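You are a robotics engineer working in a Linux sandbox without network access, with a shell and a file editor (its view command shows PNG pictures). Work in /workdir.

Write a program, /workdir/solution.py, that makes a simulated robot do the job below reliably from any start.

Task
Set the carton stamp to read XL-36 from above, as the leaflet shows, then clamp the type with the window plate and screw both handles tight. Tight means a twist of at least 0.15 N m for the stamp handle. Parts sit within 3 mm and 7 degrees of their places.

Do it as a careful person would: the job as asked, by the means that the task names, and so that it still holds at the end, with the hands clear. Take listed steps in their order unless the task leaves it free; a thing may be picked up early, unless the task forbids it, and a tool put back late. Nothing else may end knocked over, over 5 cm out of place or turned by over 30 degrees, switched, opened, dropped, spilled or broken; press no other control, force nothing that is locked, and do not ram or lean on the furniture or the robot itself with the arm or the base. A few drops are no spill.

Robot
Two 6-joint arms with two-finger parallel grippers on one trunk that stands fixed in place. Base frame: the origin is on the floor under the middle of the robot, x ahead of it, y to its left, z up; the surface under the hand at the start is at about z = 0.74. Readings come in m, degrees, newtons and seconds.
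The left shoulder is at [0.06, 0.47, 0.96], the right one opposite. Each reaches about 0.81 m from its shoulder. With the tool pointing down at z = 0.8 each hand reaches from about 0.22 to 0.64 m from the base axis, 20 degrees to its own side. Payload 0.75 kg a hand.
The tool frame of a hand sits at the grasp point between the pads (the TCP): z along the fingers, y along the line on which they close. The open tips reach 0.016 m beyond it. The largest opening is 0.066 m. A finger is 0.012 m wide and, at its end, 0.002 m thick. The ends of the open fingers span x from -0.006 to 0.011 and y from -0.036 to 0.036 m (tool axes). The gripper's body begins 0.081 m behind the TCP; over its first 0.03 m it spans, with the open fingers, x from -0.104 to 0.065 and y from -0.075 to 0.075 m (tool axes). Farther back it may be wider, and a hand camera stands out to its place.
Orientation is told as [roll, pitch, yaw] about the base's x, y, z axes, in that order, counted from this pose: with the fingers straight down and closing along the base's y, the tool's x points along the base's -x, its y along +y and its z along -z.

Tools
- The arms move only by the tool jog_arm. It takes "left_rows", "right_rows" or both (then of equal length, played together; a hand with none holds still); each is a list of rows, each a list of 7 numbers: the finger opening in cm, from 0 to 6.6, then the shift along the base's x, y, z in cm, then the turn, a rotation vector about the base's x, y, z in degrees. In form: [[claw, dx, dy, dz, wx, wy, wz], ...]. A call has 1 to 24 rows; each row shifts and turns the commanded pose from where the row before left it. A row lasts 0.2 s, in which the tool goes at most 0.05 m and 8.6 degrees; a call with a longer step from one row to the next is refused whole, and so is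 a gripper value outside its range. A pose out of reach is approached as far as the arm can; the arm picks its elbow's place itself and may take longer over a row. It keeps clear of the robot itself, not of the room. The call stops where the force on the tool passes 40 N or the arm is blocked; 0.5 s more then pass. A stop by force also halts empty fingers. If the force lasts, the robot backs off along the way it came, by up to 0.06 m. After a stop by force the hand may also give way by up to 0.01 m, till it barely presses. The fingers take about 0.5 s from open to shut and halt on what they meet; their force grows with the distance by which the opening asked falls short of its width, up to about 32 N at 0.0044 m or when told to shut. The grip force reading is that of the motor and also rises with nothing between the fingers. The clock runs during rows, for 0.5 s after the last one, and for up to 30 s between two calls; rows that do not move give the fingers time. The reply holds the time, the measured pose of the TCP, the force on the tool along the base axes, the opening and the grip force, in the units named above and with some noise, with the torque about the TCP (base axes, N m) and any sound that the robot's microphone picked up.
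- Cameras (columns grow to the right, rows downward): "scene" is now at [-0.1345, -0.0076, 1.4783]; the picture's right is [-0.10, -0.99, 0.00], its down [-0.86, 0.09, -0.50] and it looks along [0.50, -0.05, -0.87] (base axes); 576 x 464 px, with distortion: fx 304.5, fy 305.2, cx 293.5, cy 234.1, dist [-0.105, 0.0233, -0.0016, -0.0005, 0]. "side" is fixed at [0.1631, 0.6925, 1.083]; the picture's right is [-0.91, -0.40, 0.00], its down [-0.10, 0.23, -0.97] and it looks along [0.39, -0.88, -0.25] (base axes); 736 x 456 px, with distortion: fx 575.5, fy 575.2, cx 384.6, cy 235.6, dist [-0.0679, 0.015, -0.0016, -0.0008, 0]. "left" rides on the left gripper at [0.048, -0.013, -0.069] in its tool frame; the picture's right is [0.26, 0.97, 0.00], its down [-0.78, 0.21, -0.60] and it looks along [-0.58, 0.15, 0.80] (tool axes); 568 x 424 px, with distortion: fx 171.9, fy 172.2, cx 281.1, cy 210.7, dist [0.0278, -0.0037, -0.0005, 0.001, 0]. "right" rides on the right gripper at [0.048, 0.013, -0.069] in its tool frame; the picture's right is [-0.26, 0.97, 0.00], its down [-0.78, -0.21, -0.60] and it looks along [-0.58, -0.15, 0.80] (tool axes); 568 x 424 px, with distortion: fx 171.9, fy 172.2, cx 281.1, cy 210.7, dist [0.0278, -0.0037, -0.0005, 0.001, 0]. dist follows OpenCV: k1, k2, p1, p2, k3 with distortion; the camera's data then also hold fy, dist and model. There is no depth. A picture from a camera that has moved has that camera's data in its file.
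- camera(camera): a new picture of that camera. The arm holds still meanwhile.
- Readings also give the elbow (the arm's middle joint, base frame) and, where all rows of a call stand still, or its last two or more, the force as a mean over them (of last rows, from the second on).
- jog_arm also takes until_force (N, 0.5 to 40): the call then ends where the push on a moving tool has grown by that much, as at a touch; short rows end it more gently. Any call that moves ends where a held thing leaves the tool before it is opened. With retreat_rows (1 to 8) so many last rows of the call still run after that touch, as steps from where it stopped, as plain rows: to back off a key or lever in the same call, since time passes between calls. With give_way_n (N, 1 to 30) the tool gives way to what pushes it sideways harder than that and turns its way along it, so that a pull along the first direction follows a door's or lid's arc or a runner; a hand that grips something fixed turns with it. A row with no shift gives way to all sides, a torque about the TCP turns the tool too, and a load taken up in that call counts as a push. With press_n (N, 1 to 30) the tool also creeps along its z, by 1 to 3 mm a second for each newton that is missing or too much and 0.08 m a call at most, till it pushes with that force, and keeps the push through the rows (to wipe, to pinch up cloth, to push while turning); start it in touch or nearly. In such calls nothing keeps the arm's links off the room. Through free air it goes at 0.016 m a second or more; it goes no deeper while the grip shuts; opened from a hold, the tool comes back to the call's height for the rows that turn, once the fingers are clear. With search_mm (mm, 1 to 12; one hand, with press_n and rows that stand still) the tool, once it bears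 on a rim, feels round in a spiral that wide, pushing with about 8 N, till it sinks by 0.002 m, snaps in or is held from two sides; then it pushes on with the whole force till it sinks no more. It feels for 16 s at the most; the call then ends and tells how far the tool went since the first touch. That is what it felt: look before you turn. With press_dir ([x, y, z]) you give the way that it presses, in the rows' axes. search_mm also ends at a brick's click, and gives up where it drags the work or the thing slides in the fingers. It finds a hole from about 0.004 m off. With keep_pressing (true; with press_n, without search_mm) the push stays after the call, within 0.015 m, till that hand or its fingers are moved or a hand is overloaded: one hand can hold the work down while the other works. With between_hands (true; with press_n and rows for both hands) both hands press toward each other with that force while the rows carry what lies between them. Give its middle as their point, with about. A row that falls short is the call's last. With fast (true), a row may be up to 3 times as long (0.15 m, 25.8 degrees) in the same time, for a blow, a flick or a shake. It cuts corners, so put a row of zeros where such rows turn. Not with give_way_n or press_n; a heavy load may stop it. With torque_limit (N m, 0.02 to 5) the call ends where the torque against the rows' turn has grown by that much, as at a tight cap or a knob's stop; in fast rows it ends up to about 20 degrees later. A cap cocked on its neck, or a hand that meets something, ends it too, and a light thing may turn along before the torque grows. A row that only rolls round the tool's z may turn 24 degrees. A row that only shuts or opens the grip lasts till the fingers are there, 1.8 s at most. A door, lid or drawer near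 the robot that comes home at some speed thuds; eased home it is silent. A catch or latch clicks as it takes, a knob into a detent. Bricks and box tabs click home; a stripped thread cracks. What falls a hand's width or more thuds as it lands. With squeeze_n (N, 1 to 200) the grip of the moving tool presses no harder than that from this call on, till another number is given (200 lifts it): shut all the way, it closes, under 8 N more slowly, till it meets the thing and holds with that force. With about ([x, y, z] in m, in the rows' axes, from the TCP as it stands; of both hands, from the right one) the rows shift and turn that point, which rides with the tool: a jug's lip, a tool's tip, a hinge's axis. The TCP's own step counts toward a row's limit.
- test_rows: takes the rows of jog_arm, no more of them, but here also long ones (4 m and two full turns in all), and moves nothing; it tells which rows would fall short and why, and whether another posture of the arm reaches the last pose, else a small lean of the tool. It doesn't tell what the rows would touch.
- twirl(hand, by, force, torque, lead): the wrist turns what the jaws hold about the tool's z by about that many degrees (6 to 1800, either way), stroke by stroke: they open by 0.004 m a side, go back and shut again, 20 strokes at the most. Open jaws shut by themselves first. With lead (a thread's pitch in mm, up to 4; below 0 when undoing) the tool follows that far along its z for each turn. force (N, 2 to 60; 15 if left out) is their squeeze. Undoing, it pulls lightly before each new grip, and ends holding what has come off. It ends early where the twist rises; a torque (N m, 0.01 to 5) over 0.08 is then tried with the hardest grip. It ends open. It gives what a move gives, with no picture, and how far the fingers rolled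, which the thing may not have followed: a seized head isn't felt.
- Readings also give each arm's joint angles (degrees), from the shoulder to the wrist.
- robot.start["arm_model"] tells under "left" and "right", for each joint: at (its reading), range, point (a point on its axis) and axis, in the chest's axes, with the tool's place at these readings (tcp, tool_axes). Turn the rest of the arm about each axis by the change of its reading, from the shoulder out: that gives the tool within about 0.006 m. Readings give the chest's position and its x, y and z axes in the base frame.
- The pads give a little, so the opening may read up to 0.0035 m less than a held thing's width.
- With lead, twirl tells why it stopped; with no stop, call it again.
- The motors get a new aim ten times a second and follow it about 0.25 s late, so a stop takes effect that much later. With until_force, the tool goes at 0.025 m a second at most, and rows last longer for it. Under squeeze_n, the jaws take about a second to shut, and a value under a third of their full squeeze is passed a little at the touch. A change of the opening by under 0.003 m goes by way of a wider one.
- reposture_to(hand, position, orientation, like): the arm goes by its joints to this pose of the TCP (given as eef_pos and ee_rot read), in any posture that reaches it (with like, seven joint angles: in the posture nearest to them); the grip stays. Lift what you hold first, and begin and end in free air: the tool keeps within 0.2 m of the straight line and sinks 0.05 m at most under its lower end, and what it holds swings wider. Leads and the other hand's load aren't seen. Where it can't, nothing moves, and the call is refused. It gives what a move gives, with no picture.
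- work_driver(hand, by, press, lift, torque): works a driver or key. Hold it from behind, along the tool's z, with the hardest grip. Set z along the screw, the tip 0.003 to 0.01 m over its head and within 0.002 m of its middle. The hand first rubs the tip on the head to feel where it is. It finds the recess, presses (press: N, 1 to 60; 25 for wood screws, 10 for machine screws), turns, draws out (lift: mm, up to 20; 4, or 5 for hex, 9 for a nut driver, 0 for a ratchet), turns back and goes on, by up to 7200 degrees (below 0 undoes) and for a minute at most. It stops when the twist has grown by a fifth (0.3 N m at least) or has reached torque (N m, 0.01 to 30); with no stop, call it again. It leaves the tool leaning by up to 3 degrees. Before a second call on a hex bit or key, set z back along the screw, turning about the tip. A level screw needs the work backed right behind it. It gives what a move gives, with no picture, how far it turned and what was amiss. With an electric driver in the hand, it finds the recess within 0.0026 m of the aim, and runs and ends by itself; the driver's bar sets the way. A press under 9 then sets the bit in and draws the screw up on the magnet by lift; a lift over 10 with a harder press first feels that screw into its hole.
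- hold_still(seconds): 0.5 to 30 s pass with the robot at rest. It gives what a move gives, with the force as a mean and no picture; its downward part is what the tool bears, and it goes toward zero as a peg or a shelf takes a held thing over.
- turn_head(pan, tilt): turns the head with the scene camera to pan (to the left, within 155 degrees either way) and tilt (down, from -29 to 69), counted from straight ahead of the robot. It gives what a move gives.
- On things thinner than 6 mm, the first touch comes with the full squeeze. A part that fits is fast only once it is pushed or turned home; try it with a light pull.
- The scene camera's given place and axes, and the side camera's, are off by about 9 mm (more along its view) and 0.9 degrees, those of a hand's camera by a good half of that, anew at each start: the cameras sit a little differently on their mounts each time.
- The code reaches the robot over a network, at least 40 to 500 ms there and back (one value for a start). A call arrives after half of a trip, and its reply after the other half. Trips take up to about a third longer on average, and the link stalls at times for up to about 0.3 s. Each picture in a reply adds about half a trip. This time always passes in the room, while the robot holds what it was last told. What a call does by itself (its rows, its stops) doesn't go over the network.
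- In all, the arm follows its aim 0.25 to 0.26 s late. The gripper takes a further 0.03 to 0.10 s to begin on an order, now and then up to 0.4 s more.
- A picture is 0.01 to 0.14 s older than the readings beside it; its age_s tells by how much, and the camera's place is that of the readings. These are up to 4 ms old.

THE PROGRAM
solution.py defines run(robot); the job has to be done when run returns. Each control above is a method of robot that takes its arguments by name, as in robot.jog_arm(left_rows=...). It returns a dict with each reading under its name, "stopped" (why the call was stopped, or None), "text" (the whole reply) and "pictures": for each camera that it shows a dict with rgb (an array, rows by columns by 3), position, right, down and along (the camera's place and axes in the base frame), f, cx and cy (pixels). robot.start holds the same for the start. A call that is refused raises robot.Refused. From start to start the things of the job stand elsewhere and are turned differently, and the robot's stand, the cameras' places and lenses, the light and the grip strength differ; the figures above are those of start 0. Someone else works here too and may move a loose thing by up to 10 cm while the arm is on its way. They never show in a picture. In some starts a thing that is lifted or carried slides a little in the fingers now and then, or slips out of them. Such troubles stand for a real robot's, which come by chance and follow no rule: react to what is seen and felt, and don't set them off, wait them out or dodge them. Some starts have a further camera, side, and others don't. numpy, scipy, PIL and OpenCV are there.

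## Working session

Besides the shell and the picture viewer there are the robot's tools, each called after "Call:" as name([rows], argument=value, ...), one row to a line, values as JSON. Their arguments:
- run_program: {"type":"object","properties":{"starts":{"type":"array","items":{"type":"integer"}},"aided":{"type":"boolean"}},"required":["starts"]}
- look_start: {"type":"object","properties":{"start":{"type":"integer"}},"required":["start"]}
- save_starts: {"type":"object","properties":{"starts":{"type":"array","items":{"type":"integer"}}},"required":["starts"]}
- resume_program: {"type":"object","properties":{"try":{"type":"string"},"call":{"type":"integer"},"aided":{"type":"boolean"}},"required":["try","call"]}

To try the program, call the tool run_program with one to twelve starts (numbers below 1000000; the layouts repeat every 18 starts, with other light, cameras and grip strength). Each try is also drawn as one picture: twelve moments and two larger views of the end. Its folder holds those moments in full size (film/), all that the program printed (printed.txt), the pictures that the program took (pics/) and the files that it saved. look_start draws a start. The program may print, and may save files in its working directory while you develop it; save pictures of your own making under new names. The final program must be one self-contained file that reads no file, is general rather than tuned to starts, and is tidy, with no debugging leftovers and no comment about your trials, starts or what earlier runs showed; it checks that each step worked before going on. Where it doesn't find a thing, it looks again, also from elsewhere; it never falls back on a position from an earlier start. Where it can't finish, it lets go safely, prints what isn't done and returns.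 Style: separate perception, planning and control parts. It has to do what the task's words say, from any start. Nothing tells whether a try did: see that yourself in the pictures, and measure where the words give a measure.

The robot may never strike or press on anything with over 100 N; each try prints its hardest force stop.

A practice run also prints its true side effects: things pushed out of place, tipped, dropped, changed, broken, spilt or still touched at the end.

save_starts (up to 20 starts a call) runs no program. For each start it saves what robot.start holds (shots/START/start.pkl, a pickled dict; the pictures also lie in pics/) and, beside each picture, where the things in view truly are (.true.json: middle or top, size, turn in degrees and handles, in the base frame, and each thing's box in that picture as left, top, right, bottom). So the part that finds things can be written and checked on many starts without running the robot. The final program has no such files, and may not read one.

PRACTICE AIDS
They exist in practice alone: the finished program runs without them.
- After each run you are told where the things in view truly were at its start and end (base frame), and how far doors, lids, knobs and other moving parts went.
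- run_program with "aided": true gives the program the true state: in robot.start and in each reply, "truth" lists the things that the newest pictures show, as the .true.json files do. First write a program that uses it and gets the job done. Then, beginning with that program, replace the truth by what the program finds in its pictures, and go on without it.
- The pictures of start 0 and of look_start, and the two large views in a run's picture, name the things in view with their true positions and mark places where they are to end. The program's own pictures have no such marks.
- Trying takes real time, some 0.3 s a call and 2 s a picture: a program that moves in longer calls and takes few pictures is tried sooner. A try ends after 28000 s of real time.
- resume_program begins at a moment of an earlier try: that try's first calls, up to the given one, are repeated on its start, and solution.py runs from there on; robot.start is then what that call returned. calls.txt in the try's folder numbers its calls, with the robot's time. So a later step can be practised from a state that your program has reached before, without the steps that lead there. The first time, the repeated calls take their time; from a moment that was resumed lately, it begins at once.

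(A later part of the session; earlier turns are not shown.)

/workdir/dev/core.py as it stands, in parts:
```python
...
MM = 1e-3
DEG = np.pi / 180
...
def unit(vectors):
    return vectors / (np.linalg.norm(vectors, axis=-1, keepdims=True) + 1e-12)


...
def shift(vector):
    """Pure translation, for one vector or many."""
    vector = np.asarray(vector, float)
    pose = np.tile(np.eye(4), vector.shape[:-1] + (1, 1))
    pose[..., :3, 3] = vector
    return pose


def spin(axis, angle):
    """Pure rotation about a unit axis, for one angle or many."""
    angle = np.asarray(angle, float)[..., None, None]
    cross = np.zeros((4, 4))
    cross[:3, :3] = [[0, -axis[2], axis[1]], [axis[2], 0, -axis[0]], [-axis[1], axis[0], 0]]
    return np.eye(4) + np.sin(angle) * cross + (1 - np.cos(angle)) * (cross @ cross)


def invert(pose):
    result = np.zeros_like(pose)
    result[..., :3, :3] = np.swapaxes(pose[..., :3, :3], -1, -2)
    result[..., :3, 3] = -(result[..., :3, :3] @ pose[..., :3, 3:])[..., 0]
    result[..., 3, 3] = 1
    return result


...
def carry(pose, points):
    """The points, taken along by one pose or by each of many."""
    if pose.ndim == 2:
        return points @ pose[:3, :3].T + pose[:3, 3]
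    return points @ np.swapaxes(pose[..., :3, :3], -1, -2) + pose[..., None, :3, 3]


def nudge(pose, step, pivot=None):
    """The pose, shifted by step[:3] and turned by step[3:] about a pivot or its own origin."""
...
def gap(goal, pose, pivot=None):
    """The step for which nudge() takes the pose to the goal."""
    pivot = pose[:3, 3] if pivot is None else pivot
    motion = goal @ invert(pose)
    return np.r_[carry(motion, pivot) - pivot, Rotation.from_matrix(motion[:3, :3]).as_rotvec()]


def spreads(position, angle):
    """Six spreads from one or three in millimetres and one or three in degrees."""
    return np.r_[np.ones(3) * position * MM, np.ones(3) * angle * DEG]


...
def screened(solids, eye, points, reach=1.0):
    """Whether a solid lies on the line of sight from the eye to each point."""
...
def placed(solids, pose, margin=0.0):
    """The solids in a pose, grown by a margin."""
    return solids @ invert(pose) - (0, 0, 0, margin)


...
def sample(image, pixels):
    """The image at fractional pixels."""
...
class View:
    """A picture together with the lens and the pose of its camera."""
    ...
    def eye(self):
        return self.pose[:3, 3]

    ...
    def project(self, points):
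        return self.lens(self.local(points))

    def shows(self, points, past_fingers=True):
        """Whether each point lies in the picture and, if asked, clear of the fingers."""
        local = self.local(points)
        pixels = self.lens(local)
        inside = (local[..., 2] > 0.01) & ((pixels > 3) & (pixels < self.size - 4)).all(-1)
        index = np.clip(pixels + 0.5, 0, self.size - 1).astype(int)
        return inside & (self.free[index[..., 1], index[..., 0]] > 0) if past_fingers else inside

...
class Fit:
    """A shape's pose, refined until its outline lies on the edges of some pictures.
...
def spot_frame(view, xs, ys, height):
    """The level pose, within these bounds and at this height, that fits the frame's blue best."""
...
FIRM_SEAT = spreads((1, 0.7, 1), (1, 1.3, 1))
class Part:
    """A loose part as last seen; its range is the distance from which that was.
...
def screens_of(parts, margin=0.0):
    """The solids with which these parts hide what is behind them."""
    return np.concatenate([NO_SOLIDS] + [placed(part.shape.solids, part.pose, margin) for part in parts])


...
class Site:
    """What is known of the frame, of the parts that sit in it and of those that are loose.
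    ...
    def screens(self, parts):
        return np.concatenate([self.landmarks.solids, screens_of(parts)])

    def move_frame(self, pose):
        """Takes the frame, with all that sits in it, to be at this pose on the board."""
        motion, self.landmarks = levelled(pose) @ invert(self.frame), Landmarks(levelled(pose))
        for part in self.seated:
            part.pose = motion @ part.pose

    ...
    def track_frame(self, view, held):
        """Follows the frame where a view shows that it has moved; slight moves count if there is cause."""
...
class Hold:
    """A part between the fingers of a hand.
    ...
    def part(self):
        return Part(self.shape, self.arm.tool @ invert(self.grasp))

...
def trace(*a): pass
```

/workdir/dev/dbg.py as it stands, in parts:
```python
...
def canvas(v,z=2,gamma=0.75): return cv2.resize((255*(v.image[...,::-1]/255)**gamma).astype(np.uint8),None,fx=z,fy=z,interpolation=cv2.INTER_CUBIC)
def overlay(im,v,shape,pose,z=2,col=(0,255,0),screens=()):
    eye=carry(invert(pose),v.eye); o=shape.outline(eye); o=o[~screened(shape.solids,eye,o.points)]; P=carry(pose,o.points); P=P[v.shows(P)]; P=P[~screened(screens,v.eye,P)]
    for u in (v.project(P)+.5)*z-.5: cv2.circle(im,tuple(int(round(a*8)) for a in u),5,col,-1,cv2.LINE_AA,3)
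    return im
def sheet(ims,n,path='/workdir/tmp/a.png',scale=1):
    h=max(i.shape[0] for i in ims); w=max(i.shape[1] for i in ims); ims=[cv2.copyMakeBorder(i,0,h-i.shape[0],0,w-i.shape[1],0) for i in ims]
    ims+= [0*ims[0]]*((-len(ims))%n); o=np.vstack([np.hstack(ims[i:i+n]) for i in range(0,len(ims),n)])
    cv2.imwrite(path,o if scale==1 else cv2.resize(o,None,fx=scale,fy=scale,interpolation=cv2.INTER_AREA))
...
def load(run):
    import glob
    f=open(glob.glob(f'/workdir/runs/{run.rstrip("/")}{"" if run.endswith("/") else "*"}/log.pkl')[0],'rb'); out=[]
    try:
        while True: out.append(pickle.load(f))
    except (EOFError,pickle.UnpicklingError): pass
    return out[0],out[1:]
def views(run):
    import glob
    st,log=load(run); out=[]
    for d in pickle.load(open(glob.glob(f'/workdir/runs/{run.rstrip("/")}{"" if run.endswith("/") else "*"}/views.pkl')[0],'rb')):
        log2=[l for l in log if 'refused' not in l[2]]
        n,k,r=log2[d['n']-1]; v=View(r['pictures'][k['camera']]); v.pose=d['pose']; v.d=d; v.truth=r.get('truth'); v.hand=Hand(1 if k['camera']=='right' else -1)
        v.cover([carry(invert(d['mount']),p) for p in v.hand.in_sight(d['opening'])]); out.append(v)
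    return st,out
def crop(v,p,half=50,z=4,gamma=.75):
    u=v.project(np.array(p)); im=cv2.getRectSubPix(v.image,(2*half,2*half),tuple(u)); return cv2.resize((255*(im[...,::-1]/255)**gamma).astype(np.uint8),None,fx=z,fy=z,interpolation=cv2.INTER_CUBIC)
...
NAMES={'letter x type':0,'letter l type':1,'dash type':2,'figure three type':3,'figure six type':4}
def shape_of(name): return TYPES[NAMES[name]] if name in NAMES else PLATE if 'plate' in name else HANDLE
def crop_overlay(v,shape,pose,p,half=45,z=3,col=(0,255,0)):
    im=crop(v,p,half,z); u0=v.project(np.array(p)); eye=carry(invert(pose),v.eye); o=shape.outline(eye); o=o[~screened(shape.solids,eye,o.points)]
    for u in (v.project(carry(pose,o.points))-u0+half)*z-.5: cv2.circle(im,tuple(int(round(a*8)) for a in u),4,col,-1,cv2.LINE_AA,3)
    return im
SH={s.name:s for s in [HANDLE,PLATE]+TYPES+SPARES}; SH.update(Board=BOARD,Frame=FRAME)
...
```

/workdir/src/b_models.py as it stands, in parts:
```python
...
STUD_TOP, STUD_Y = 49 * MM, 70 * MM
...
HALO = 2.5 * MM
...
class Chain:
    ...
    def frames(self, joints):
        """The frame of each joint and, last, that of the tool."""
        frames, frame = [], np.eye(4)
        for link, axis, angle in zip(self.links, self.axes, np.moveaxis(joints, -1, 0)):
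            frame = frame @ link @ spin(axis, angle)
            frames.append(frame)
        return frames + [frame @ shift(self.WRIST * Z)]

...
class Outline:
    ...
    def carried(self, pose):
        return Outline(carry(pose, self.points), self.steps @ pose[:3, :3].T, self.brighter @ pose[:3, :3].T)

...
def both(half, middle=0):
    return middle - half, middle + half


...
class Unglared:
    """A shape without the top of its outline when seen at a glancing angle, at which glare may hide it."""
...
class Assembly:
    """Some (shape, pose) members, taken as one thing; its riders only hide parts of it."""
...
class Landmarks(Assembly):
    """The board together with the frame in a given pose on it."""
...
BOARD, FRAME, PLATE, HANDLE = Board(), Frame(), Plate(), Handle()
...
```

View /workdir/tmp/a.png

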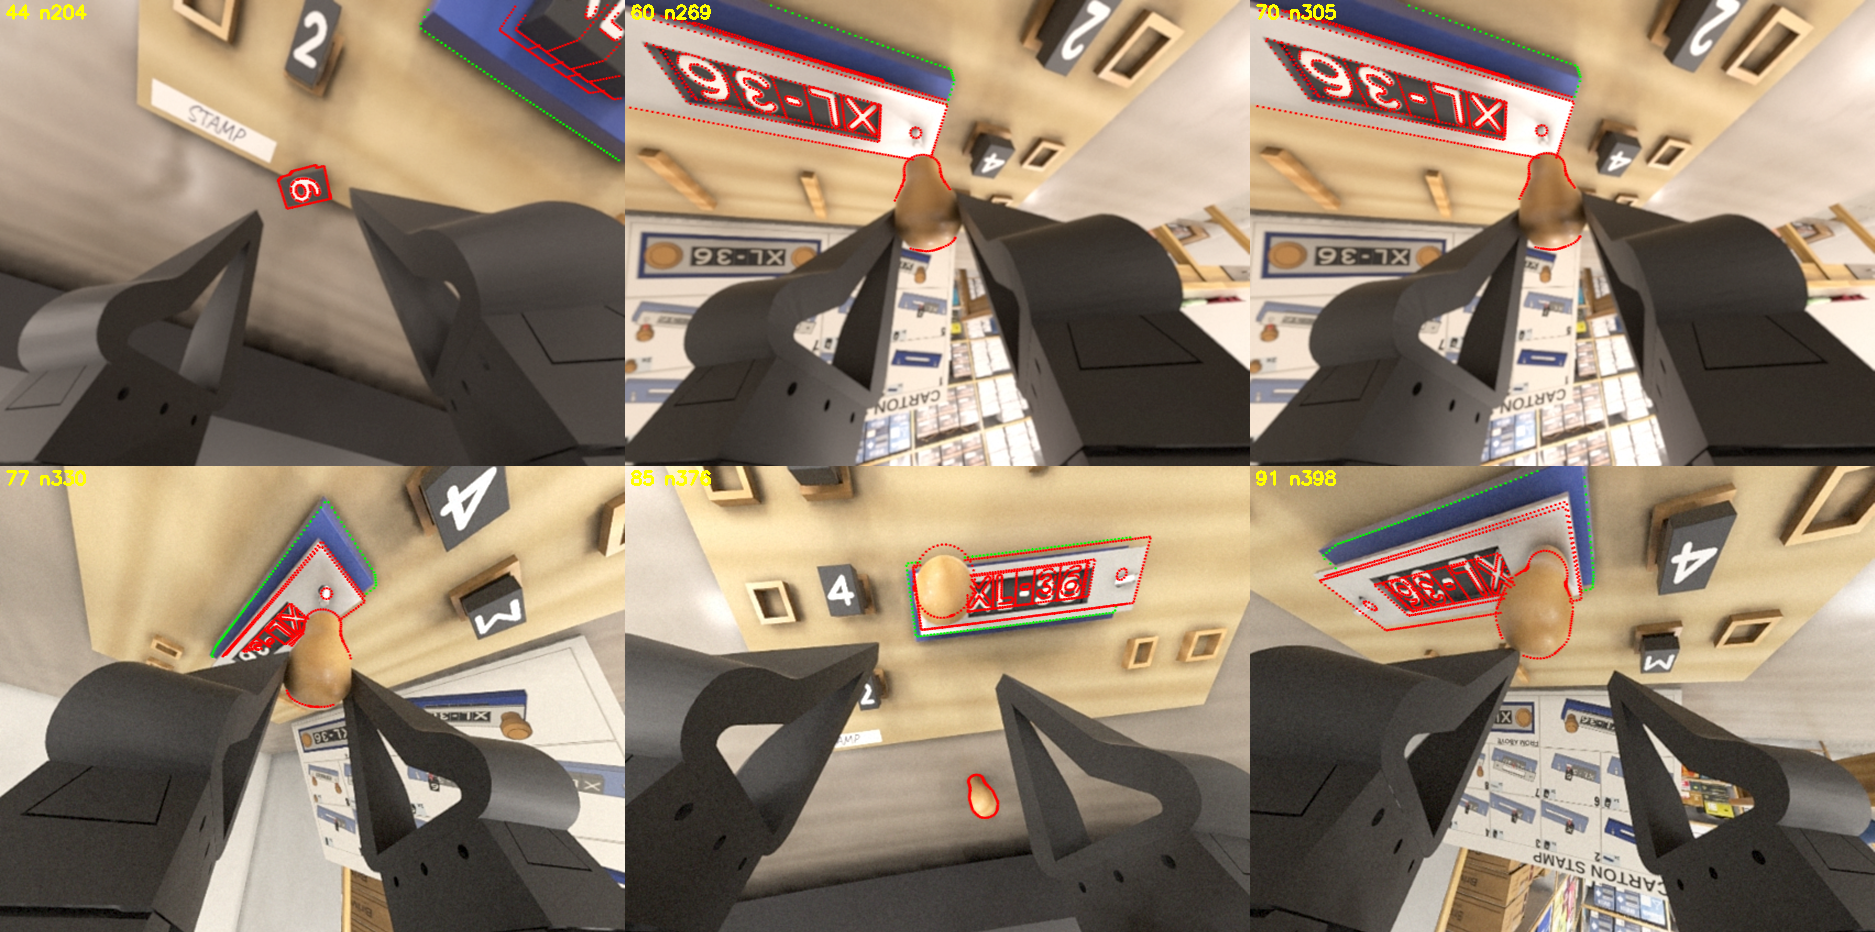

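```bash
cd /workdir; cat > tmp/h5.py <<'EOF'
import sys,glob; sys.path.insert(0,'/workdir/dev')
from dbg import *
np.set_printoptions(precision=1)
# dataset of all views with a held part + truth
out=[]
for run in ['026','027','029','030','032']:
  for d in sorted(glob.glob(f'/workdir/runs/{run}*')):
    r=d.split('/')[-1]; st,V=views(r+'/'); y0=[t for t in st['truth'] if t['name']=='stamp board'][0]['centre'][1]; O=np.array([.52,y0,.751])
    for i,v in enumerate(V):
        if not v.d['held'] or not v.truth: continue
        n,p=v.d['held']; s=SH[n]; c=carry(p,s.centre)+O
        T=[t for t in v.truth if shape_of(t['name']) is s and (t['name'] in NAMES or 'plate' in t['name'] or 'handle' in t['name'])]
        if not T: continue
        t=min(T,key=lambda t:np.linalg.norm(t['centre']-c))
        first=not V[i-1].d['held']
        out.append(dict(run=r,i=i,im=v.image.astype(np.uint8),f=v.focal,c=v.centre,k=v.distortion,cam=v.pose,free=np.packbits(v.free),d=v.d,first=first,true=t['centre']-O,tilt=t.get('tilt'),t=t))
pickle.dump(out,open('/workdir/tmp/held.pkl','wb')); print(len(out),sum(o['d']['held'][0]=='handle' for o in out))
EOF
python tmp/h5.py; cat >> dev/dbg.py <<'EOF'
def held_views(name=None):
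    for o in pickle.load(open('/workdir/tmp/held.pkl','rb')):
        if name and (o['d']['held'][0] if o['d']['held'][0] in('handle','plate') else 'type')!=name: continue
        v=View(dict(rgb=o['im'],f=o['f'][0],fy=o['f'][1],cx=o['c'][0],cy=o['c'][1],dist=o['k'],right=X,down=Y,along=Z,position=0*X)); v.pose=o['cam']; v.free=np.unpackbits(o['free']).reshape(v.free.shape); v.d=o['d']; v.o=o; yield v
EOF
cat > tmp/h6.py <<'EOF'
import sys; sys.path.insert(0,'/workdir/dev')
from dbg import *
np.set_printoptions(precision=1)
ims=[]
for v in held_views('handle'):
    if v.o['run']=='032_start313' and v.o['i'] in (60,70,111,120):
        p=v.d['held'][1]; c=carry(p,HANDLE.centre); q=shift(v.o['true']-c)@p; print(v.o['i'],(v.o['true']-c)/MM,v.o['t'])
        ims+= [crop(v,c,55,4),crop_overlay(v,HANDLE,q,c,55,4)]
sheet(ims,4)
EOF
python tmp/h6.py
```

```text
1296 352
60 [ 0.3  0.9 -1. ] {'name': 'stamp handle', 'centre': [0.52, 0.003, 0.845], 'size': [0.032, 0.032, 0.049], 'yaw': -166.0, 'tilt': 0, 'foot_top_z': [0.821, 0.87]}
70 [ 0.2  0.5 -0.2] {'name': 'stamp handle', 'centre': [0.521, 0.002, 0.845], 'size': [0.032, 0.032, 0.049], 'yaw': 73.0, 'tilt': 0, 'foot_top_z': [0.82, 0.869]}
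120 [-1.   0.1  0.9] {'name': 'stamp handle', 'centre': [0.514, -0.115, 0.832], 'size': [0.032, 0.032, 0.049], 'yaw': -10.0, 'tilt': 0, 'foot_top_z': [0.807, 0.856]}
```

View /workdir/tmp/a.png

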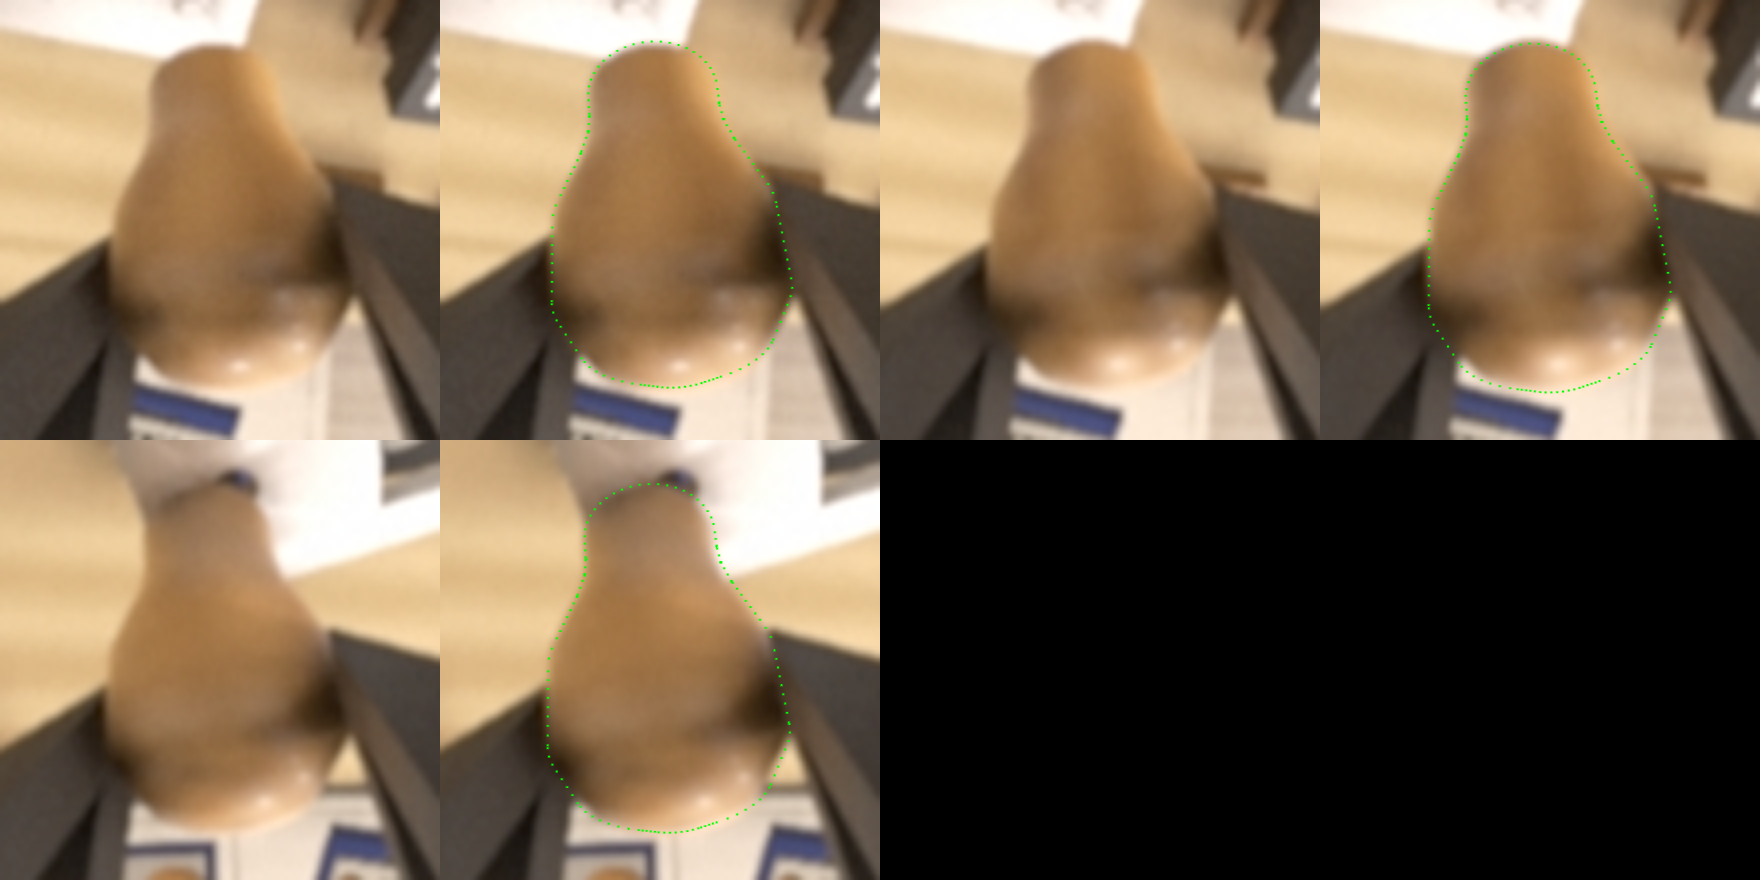

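```bash
cd /workdir; cat > tmp/h7.py <<'EOF'
import sys,collections; sys.path.insert(0,'/workdir/dev')
from dbg import *
np.set_printoptions(precision=1)
kind=sys.argv[1]
res=collections.defaultdict(list)
for v in held_views(kind):
    n,p=v.d['held']; s=SH[n]; c=carry(p,s.centre); q=shift(v.o['true']-c)@p
    tool=v.pose@invert(v.d['mount']); pads=tool@shift(Hold.PADS); axes=np.kron(np.eye(2),pads[:3,:3])
    site=Site(np.eye(4)); site.landmarks=Landmarks(v.d['frame']); scr=site.screens([Part(SH[a],b) for a,b in v.d['seated']])
    sp=FIRM_SEAT+spreads((0,0,15),0); doubt=axes@np.diag(sp**2)@axes.T
    im=v.image; row=[]
    for g in (1,1.5,2.2):
        v.image=(255*(im/255)**g).astype(np.float32)
        if g>1: v.image=v.image*(1.2 if g==1.5 else 1.5)
        f=Fit(Unglared(s),q,[v],doubt,(4,3,2,1.5),scr,pads[:3,3],q)
        row+=[(axes.T@gap(f.pose,q,pads[:3,3]))[2]/MM,f.share]
    res[v.o['run']].append(row)
A=np.vstack([r for r in res.values()])
for r,x in res.items():
    x=np.array(x)
    if abs(np.median(x[:,0]))>2: print(r,len(x),np.median(x[:,::2],0),np.median(x[:,1::2],0)*100)
print('all mean',A[:,::2].mean(0),'std',A[:,::2].std(0),'p99',np.percentile(A[:,::2],99,0),'p1',np.percentile(A[:,::2],1,0),'share',100*A[:,1::2].mean(0))
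EOF
python tmp/h7.py handle; python tmp/h7.py type
```

```text
026_start17 7 [2.6 2.4 2.1] [91.7 91.7 91.5]
027_start1 9 [3.5 2.8 1. ] [95.8 96.9 93.6]
027_start5 6 [3.3 3.  2.5] [90.5 91.3 91.9]
029_start208 10 [2.7 2.6 2.5] [98.1 98.1 97.6]
032_start309 9 [2.3 1.9 1.1] [95.2 92.5 92.2]
032_start310 11 [3.7 3.5 3.4] [98.4 97.4 95.4]
032_start314 10 [3.3 3.2 1.7] [98.1 97.4 97.4]
032_start316 7 [3.2 3.  2.8] [95.1 96.2 96.1]
all mean [1.3 1.  0.6] std [2.  2.  1.9] p99 [5.9 5.7 4.8] p1 [-3.2 -3.2 -3.2] share [89.3 90.1 89.5]
all mean [0.1 0.3 0.4] std [0.9 0.9 0.9] p99 [2.1 2.4 2.6] p1 [-2.6 -1.9 -1.6] share [91.8 90.1 82.6]
```

```bash
cd /workdir; cat > tmp/h8.py <<'EOF'
import sys,collections; sys.path.insert(0,'/workdir/dev')
from dbg import *
np.set_printoptions(precision=1)
last=None
for v in held_views():
    n,p=v.d['held']; s=SH[n]; c=carry(p,s.centre); tool=v.d['tool']
    rel=carry(invert(tool),v.o['true'])/MM; bel=carry(invert(tool),c)/MM
    if v.o['first']: ref=bel; op=v.d['opening']
    if np.linalg.norm(rel-ref)>4.5: print(v.o['run'],v.o['i'],n,'first' if v.o['first'] else '',rel-ref,'opening %.1f %.1f'%(op/MM,v.d['opening']/MM),v.o['tilt']); ref=rel
EOF
python tmp/h8.py; grep -E "held .* True" runs/0{27,29,30,32}*/trace.txt | cut -c6-120; grep -c "held thing left" runs/0{27,29,30,32}*/trace.txt | grep -v ":0"
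```

```text
026_start1 4 X first [ 0.6 -0.7 13. ] opening 20.9 20.9 1
029_start195 53 handle  [ 1.2 -0.3  4.4] opening 29.7 29.7 2
029_start200 56 handle first [1.  0.4 5.9] opening 29.7 29.7 2
029_start205 37 6 first [1.2 0.2 8.5] opening 31.0 31.0 3
029_start207 19 -  [-2.1 -0.1  4.9] opening 31.0 30.9 1
029_start207 45 plate  [-1.4 -0.3  4.4] opening 37.0 37.0 0
032_start310 33 3 first [-1.2 -0.2  5.6] opening 30.8 30.8 2
032_start311 14 L first [149.5 287.2 -71.7] opening 30.7 30.7 0
032_start313 103 handle  [-2.8 -0.3 -5.6] opening 29.7 30.0 5
032_start315 25 -  [-0.8 -0.7  4.4] opening 30.9 30.9 0
032_start315 43 6  [-1.4 -0.   5.8] opening 30.9 30.9 0
032_start317 50 6 first [0.3 0.  7.9] opening 19.2 19.2 1
027_start4/trace.txt: 274   522 held handle 0.70/31 0.92/38 [-1.6 -0.1  0.4 -0.3  5.8  0.4] True
029_start195/trace.txt: 230   446 held handle 0.63/30 0.94/44 [-0.3 -0.4  8.1  0.1 -0.9  0. ] True
029_start200/trace.txt: 253   457 held handle 0.65/28 0.90/36 [ 1.  -0.8 11.6  0.9  1.9 -0.3] True
029_start205/trace.txt: 175   389 held 6 0.51/51 0.94/89 [-0.1 -0.5  8.6 -0.3  3.4 -0.1] True
030_start302/trace.txt: 280   603 held handle 0.63/24 0.98/38 [ 0.7  0.4 -0.7  0.6 11.4 -0.7] True
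032_start311/trace.txt:  84   238 held L 0.28/11 0.97/52 [6.7 0.1 0.4 1.2 2.1 0.8] True
032_start313/trace.txt: 269   532 held handle 0.68/25 0.90/34 [-2.4 -1.4  7.6  1.2  1.6  3.6] True
032_start313/trace.txt: 305   601 held handle 0.74/29 0.94/37 [-1.  -0.7  6.3  0.6  0.1  0.3] True
032_start313/trace.txt: 415   789 held handle 0.72/35 0.98/43 [ 2.   0.6 -0.9 -0.9  8.8  2.5] True
032_start313/trace.txt: 470   885 held handle 0.52/22 0.84/29 [-4.3 -0.  -3.1  4.5  5.  -5.7] True
032_start313/trace.txt: 496   937 held handle 0.74/27 0.95/36 [-2.  -0.3  6.2  0.1 -1.1  0.5] True
032_start313/trace.txt: 526   987 held handle 0.45/17 0.93/35 [-1.5 -0.2  0.9  3.9  2.  -4.3] True
032_start313/trace.txt: 557  1043 held handle 0.70/28 0.93/34 [-2.1 -0.3  0.4  2.8  4.  -3.4] True
032_start313/trace.txt: 596  1107 held handle 0.40/17 0.97/36 [-2.5 -0.2 -0.2  4.4 13.3 -7. ] True
032_start313/trace.txt: 627  1162 held handle 0.73/30 0.97/37 [-1.7 -0.3  2.2  3.4  4.6 -3.8] True
032_start313/trace.txt: 661  1227 held handle 0.64/26 0.93/34 [-2.9 -0.2  1.4  3.3  6.8 -4. ] True
032_start313/trace.txt: 693  1292 held handle 0.70/29 0.92/39 [ 1.1 -0.2  5.5  0.5  3.  -0.2] True
runs/029_start205/trace.txt:1
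runs/032_start314/trace.txt:3
```

```bash
cd /workdir; cat > tmp/f9.py <<'EOF'
import sys; sys.path.insert(0,'/workdir/dev')
from dbg import *
np.set_printoptions(precision=1)
st,V=views('032_start313/'); ims=[]
for i in (72,77,85):
    v=V[i]; z=2.2; im=canvas(v,z); overlay(im,v,FRAME,np.eye(4),z,(0,255,0)); overlay(im,v,BOARD,np.eye(4),z,(0,0,255),placed(FRAME.solids,np.eye(4))); ims.append(im[:560,150:1250])
    print(i,gap(v.d['tool']@v.d['mount'],v.pose)/spreads(1,1))
sheet(ims,1)
EOF
python tmp/f9.py; sed -n '/^ 319 /,/^ 381 /p' runs/032_start313/trace.txt | grep -E "look|frame" | cut -c1-100
```

```text
72 [-0.2  0.2  0.4  0.1  0.1 -0.1]
77 [ 0.   0.2 -0.1 -0.1  0.   0. ]
85 [-0.1  0.   0.1  0.   0.   0. ]
 319   625 look 75 r True [ 0.2 -0.5  0.4  0.   0.1  0.1]
 323   638 look 76 l True [-0.2  0.1 -0.   0.1 -0.   0.1]
 330   651 frame 0.77/58 0.88/66 [ 2.4 -0.6 -0.1]
 330   651 look 77 l True [-0.1 -0.3  0.1  0.1 -0.   0. ]
 332   654 frame 0.88/63 0.88/62 [0.1 0.1 0.1]
 332   654 look 78 l True [-0.2 -0.   0.2  0.  -0.1 -0. ]
 337   660 frame 0.85/59 0.89/62 [ 0.2 -0.   0.1]
 337   660 look 79 l True [-0.3  0.2  0.1  0.1 -0.   0. ]
 341   666 frame 0.88/63 0.84/60 [-0.2  0.   0.1]
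 341   666 look 80 l True [ 0.4  0.   0.2 -0.   0.  -0. ]
 351   680 frame 0.82/58 0.88/62 [ 0.3 -0.1  0. ]
 351   680 look 81 l True [-0.4 -0.3  0.1  0.  -0.1  0. ]
 362   695 frame 0.88/63 0.84/60 [-0.1 -0.1  0. ]
 362   695 look 82 l True [ 0.2 -0.   0.1  0.   0.   0. ]
 369   704 frame 0.60/40 0.87/59 [ 0.6 -0.1 -0. ]
 369   704 look 83 l True [-0.1 -0.1  0.1  0.  -0.   0. ]
 374   711 frame 0.82/50 0.85/52 [ 0.1 -0.2  0. ]
 374   711 look 84 l True [-0.2  0.  -0.1  0.  -0.   0. ]
 376   716 frame 0.27/21 0.96/77 [ 1.6 -0.2  0.2]
 376   716 look 85 l True [ 0.1 -0.1 -0.1 -0.   0.  -0.1]
 379   719 look 86 l True [ 0.1 -0.1 -0.  -0.   0.  -0.1]
 381   721 look 87 l True [ 0.3  0.2 -0.5  0.   0.1 -0. ]
```

View /workdir/tmp/a.png

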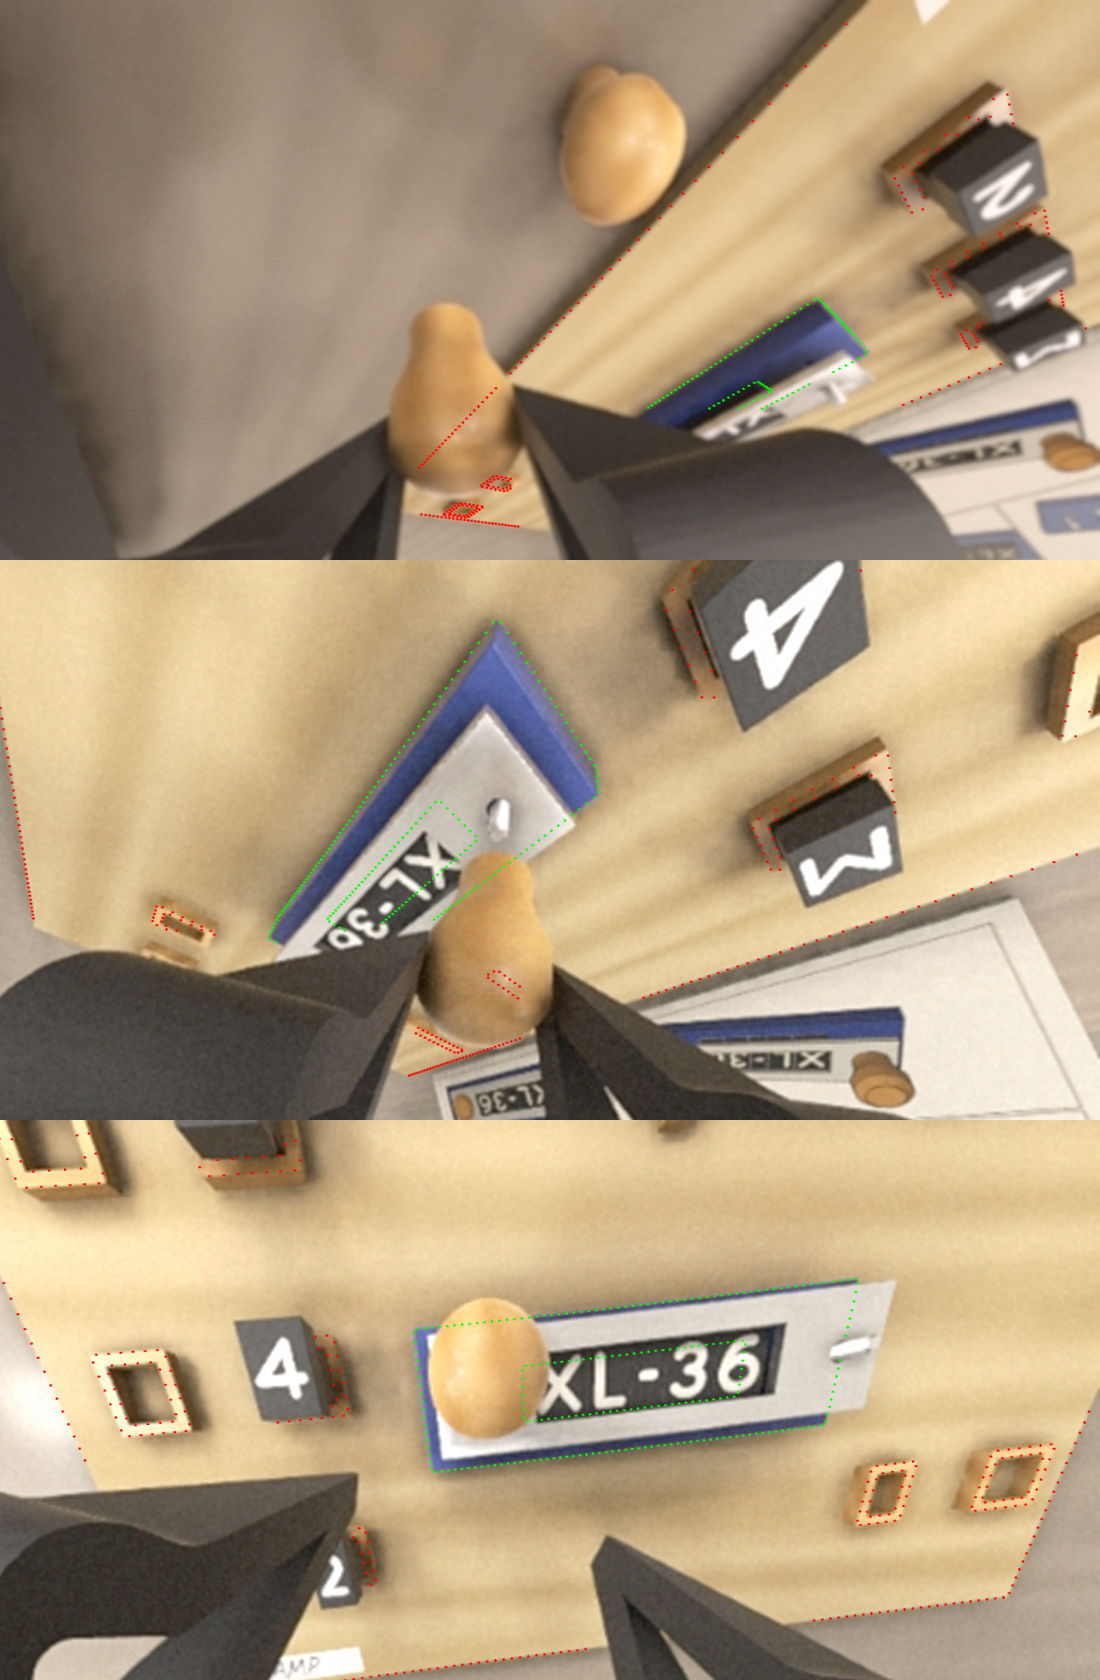

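```bash
cd /workdir; cat > tmp/f10.py <<'EOF'
import sys,glob; sys.path.insert(0,'/workdir/dev')
from dbg import *
out=[]; rng=np.random.default_rng(0)
for run in ['027','029','030','032']:
  for d in sorted(glob.glob(f'/workdir/runs/{run}*')):
    r=d.split('/')[-1]; st,V=views(r+'/'); y0=[t for t in st['truth'] if t['name']=='stamp board'][0]['centre'][1]; O=np.array([.52,y0,.751])
    steps=[(int(l.split()[0]),l.split(None,3)[3].strip()) for l in open(d+'/trace.txt') if l[11:16]=='step ']
    got=[]
    for i,v in enumerate(V):
        t=[t for t in v.truth or [] if t['name']=='stamp frame']; b=[t for t in v.truth or [] if t['name']=='stamp board']
        if not t or not b: continue
        s=[s for n,s in steps if n<v.d['n']][-1]
        if s.startswith('finding'): continue
        Ob=np.r_[np.array(b[0]['centre'][:2])-(.02,0),.751]
        if b[0]['yaw']!=-90: continue
        T=shift(np.r_[t[0]['centre'][:2]-Ob[:2],0])@spin(Z,(t[0]['yaw']+90)*DEG)
        if abs(T[:2,3]).max()>.012: continue
        got.append(dict(run=r,i=i,step=s,im=v.image.astype(np.uint8),f=v.focal,c=v.centre,k=v.distortion,cam=v.pose,free=np.packbits(v.free),d=v.d,T=T))
    for kind,cnt in (('sett',7),('layi',2),('fitt',8),('scre',10)):
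        g=[x for x in got if x['step'].startswith(kind)]
        out+=[g[j] for j in sorted(rng.permutation(len(g))[:cnt])]
    if r=='032_start313': out+=[x for x in got if x['i'] in (44,72,77,85)]
pickle.dump(out,open('/workdir/tmp/frames.pkl','wb')); print(len(out))
EOF
python tmp/f10.py; cat >> dev/dbg.py <<'EOF'
def frame_views():
    for o in pickle.load(open('/workdir/tmp/frames.pkl','rb')):
        v=View(dict(rgb=o['im'],f=o['f'][0],fy=o['f'][1],cx=o['c'][0],cy=o['c'][1],dist=o['k'],right=X,down=Y,along=Z,position=0*X)); v.pose=o['cam']; v.free=np.unpackbits(o['free']).reshape(v.free.shape); v.d=o['d']; v.o=o; yield v
EOF
cat > tmp/f11.py <<'EOF'
# tracker benchmark: python f11.py variant mode(wary/strict) part nparts
import sys,collections; sys.path.insert(0,'/workdir/dev'); sys.path.insert(0,'/workdir/tmp')
from dbg import *
np.set_printoptions(precision=1)
variant,wary=sys.argv[1],int(sys.argv[2]); stride=int(sys.argv[3]) if len(sys.argv)>3 else 1
if variant!='now': exec(open(f'/workdir/tmp/{variant}.py').read())
def err(A,B): return max(np.linalg.norm(carry(A,y*Y)-carry(B,y*Y)) for y in both(STUD_Y))/MM
res=[]; t0=time.time()
for j,v in enumerate(frame_views()):
    if j%stride and v.o['run']!='032_start313': continue
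    rng=np.random.default_rng(j); d=v.d; T=v.o['T']; row=[]
    loose=[Part(SH[a],p,g) for a,p,g in d['loose']]; held=[Part(SH[d['held'][0]],d['held'][1])] if d['held'] else []
    def site_at(F):
        s=Site(np.eye(4)); s.landmarks=Landmarks(F); s.loose=loose; s.seated=[Part(SH[a],F@invert(d['frame'])@p) for a,p in d['seated']]; s.wanders=bool(wary)
        for p in s.seated: p.inspected=True
        return s
    s=site_at(T); scr=np.concatenate([screens_of(s.loose+s.seated+held,HALO),placed(FRAME.solids,T)])
    f=Fit(BOARD,np.eye(4),[v],spreads(.5,.1),(3,2,1.5),scr,v.eye)
    if f.share>.5: v.pose=invert(f.pose)@v.pose
    for size in (0,4,12):
        a=rng.uniform(0,7); F=nudge(T,np.r_[size*MM*np.cos(a),size*MM*np.sin(a),0,0,0,rng.normal()*size*.3*DEG])
        s=site_at(F); s.track_frame(v,held); row.append(err(s.frame,T))
    res.append((v.o['step'][:4],v.o['run'],v.o['i'],row))
for k in ('sett','layi','fitt','scre'):
    A=np.array([r[3] for r in res if r[0]==k])
    print(k,len(A),'still: >1.5 %d >2.5 %d >4 %d |'%tuple((A[:,0]>t).sum() for t in (1.5,2.5,4)),*['| <1.5 %.2f <2.5 %.2f worse %d'%((A[:,c]<1.5).mean(),(A[:,c]<2.5).mean(),(A[:,c]>(9,22)[c-1]).sum()) for c in (1,2)])
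print(variant,'%.0fs'%(time.time()-t0),[(r[1][4:],r[2],round(r[3][0],1)) for r in res if r[3][0]>2.2][:24])
EOF
export OMP_NUM_THREADS=1 OPENBLAS_NUM_THREADS=1; (python tmp/f11.py now 1 2 > tmp/o1.txt &  python tmp/f11.py now 0 2 > tmp/o0.txt; wait); cat tmp/o1.txt tmp/o0.txt
```

```text
819
sett 138 still: >1.5 4 >2.5 3 >4 1 | | <1.5 0.57 <2.5 0.59 worse 0 | <1.5 0.59 <2.5 0.60 worse 0
layi 36 still: >1.5 0 >2.5 0 >4 0 | | <1.5 0.25 <2.5 0.28 worse 1 | <1.5 0.17 <2.5 0.17 worse 0
fitt 136 still: >1.5 3 >2.5 0 >4 0 | | <1.5 0.27 <2.5 0.28 worse 0 | <1.5 0.06 <2.5 0.06 worse 2
scre 110 still: >1.5 12 >2.5 6 >4 1 | | <1.5 0.61 <2.5 0.64 worse 1 | <1.5 0.21 <2.5 0.22 worse 3
now 210s [('start10', 39, np.float64(4.4)), ('start6', 1, np.float64(2.6)), ('start195', 80, np.float64(2.9)), ('start196', 103, np.float64(4.5)), ('start198', 69, np.float64(2.7)), ('start198', 73, np.float64(3.7)), ('start300', 72, np.float64(2.6)), ('start300', 77, np.float64(3.0)), ('start311', 2, np.float64(3.4)), ('start314', 97, np.float64(2.4))]
sett 138 still: >1.5 0 >2.5 0 >4 0 | | <1.5 0.00 <2.5 0.00 worse 0 | <1.5 0.59 <2.5 0.59 worse 0
layi 36 still: >1.5 0 >2.5 0 >4 0 | | <1.5 0.00 <2.5 0.00 worse 1 | <1.5 0.17 <2.5 0.17 worse 0
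fitt 136 still: >1.5 0 >2.5 0 >4 0 | | <1.5 0.00 <2.5 0.00 worse 0 | <1.5 0.06 <2.5 0.06 worse 2
scre 110 still: >1.5 0 >2.5 0 >4 0 | | <1.5 0.00 <2.5 0.00 worse 0 | <1.5 0.21 <2.5 0.22 worse 2
now 191s []
```

```bash
cd /workdir; cat > tmp/v1.py <<'EOF'
import os
def track_frame(self, view, held):
    wary = self.upsets > 1 or self.wanders
    riders = {part: (Unglared(part.shape) if part.shape is HANDLE else part.shape, invert(self.frame) @ part.pose) for part in self.seated}
    stamp = Assembly([(FRAME, np.eye(4))] + [riders[part] for part in riders if part.inspected],
                     [riders[part] for part in riders if not part.inspected])
    screens = np.concatenate([BOARD.solids, screens_of(self.loose + held, HALO)])

    def best_from(poses, doubt=3.0, reaches=(4, 3, 2, 1.5)):
        spread = spreads((doubt, doubt, 0.1), (0.05, 0.05, 0.7 * doubt))
        return max((Fit(stamp, pose, [view], spread, reaches, screens) for pose in poses),
                   key=lambda fit: fit.merit)

    still = best_from([self.frame], 0.1, (2, 1.5))
    if still.share > (0.85 if wary else 0.5) or still.expected < 22:
        return
    fit = best_from([self.frame])
    if fit.share < 0.7:
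        guesses = [nudge(self.frame, times * step) for step in np.diag(spreads(3, 2.5))[[0, 5]]
                   for times in (1, -1, 2.5, -2.5)]
        fit = best_from([fit.pose, spot_frame(view, both(0.28), both(0.33), 0)] + guesses)
    slid = best_from([fit.pose @ shift(step * MM * Y) for step in (-17, -10, -4, 4, 10, 17)])
    fit = slid if slid.merit > fit.merit + 20 else fit
    moved = abs(gap(fit.pose, self.frame) / spreads(3, 2)).max()
    sound = (fit.share > 0.62 and fit.matched > 55 and (wary or moved > 2.5))
    if sound and fit.merit > max(still.merit, 0) + 20 + 0.05 * fit.expected:
        self.move_frame(fit.pose)
Site.track_frame=track_frame
EOF
export OMP_NUM_THREADS=1 OPENBLAS_NUM_THREADS=1; time timeout 570 python tmp/f11.py v1 1 4
```

```text
sett 73 still: >1.5 0 >2.5 0 >4 0 | | <1.5 0.67 <2.5 0.71 worse 0 | <1.5 0.63 <2.5 0.66 worse 0
layi 20 still: >1.5 0 >2.5 0 >4 0 | | <1.5 0.80 <2.5 0.85 worse 0 | <1.5 0.50 <2.5 0.55 worse 0
fitt 74 still: >1.5 1 >2.5 0 >4 0 | | <1.5 0.58 <2.5 0.64 worse 0 | <1.5 0.16 <2.5 0.20 worse 2
scre 54 still: >1.5 4 >2.5 0 >4 0 | | <1.5 0.61 <2.5 0.72 worse 0 | <1.5 0.20 <2.5 0.22 worse 0
v1 346s []
real	5m46.058s
user	5m45.175s
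sys	0m0.752s
```

```bash
cd /workdir; cat > tmp/v2.py <<'EOF'
def visible_outline(shape, pose, view, screens):
    eye = carry(invert(pose), view.eye)
    outline = shape.outline(eye)
    outline = outline[view.shows(carry(pose, outline.points))]
    outline = outline[~screened(shape.solids, eye, outline.points)]
    return outline[~screened(screens, view.eye, carry(pose, outline.points))]

def scan(shape, pose, view, screens):
    outline = visible_outline(shape, pose, view, screens)
    if len(outline.points) < 6: return [pose]
    lengths = np.cumsum(np.linalg.norm(outline.steps, axis=1))
    outline = outline[np.searchsorted(lengths, np.linspace(0, lengths[-1], 150))]
    seen = outline.carried(pose)
    pixels = view.project(seen.points)
    normals = unit(view.project(seen.points + seen.steps / 9) - pixels)[:, ::-1] * (-1.3, 1.3)
    polarity = np.sign(((view.project(seen.points + seen.brighter * 1e-4) - pixels) * normals).sum(1))
    places = np.mgrid[-16:17:2, -16:17:2, 0:1].reshape(3, -1).T * MM
    poses = (shift(places)[:, None] @ pose @ spin(Z, np.arange(-5, 6) * 1.5 * DEG)).reshape(-1, 4, 4)
    pixels = view.project(carry(poses, outline.points))
    change = sample(view.image, pixels + normals) - sample(view.image, pixels - normals)
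    contrast = np.where(polarity == 0, np.linalg.norm(change, axis=-1), change.sum(-1) * polarity / np.sqrt(3))
    return list(poses[np.argsort(contrast.clip(-40, 40).sum(1))[-3:]])

def track_frame(self, view, held):
    wary = self.upsets > 1 or self.wanders
    riders = {part: (Unglared(part.shape) if part.shape is HANDLE else part.shape, invert(self.frame) @ part.pose) for part in self.seated}
    stamp = Assembly([(FRAME, np.eye(4))] + [riders[part] for part in riders if part.inspected],
                     [riders[part] for part in riders if not part.inspected])
    screens = np.concatenate([BOARD.solids, screens_of(self.loose + held, HALO)])

    def best_from(poses, doubt=3.0, reaches=(3, 2, 1.5)):
        spread = spreads((doubt, doubt, 0.1), (0.05, 0.05, 0.7 * doubt))
        return max((Fit(stamp, pose, [view], spread, reaches, screens) for pose in poses),
                   key=lambda fit: fit.merit)

    still = best_from([self.frame], 0.1, (2, 1.5))
    if still.share > (0.85 if wary else 0.5) or still.expected < 22:
        return
    fit = best_from([self.frame])
    if fit.share < 0.8:
        fit = best_from([fit.pose] + scan(stamp, self.frame, view, screens))
    if fit.share < 0.6:
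        fit = best_from([fit.pose] + scan(stamp, spot_frame(view, both(0.28), both(0.33), 0), view, screens))
    moved = abs(gap(fit.pose, self.frame) / spreads(3, 2)).max()
    sound = (fit.share > 0.62 and fit.matched > 55 and (wary or moved > 2.5))
    self.last=(still.share,still.expected,fit.share,fit.expected)
    if sound and fit.merit > max(still.merit, 0) + 20 + 0.05 * fit.expected:
        self.move_frame(fit.pose)
Site.track_frame=track_frame
EOF
export OMP_NUM_THREADS=1 OPENBLAS_NUM_THREADS=1; time timeout 570 python tmp/f11.py v2 1 4
```

```text
sett 73 still: >1.5 0 >2.5 0 >4 0 | | <1.5 0.67 <2.5 0.70 worse 0 | <1.5 0.67 <2.5 0.71 worse 0
layi 20 still: >1.5 0 >2.5 0 >4 0 | | <1.5 0.80 <2.5 0.85 worse 0 | <1.5 0.80 <2.5 0.80 worse 0
fitt 74 still: >1.5 1 >2.5 0 >4 0 | | <1.5 0.64 <2.5 0.68 worse 0 | <1.5 0.59 <2.5 0.65 worse 0
scre 54 still: >1.5 5 >2.5 0 >4 0 | | <1.5 0.65 <2.5 0.78 worse 0 | <1.5 0.69 <2.5 0.78 worse 0
v2 153s []
real	2m33.566s
user	2m30.641s
sys	0m4.485s
```

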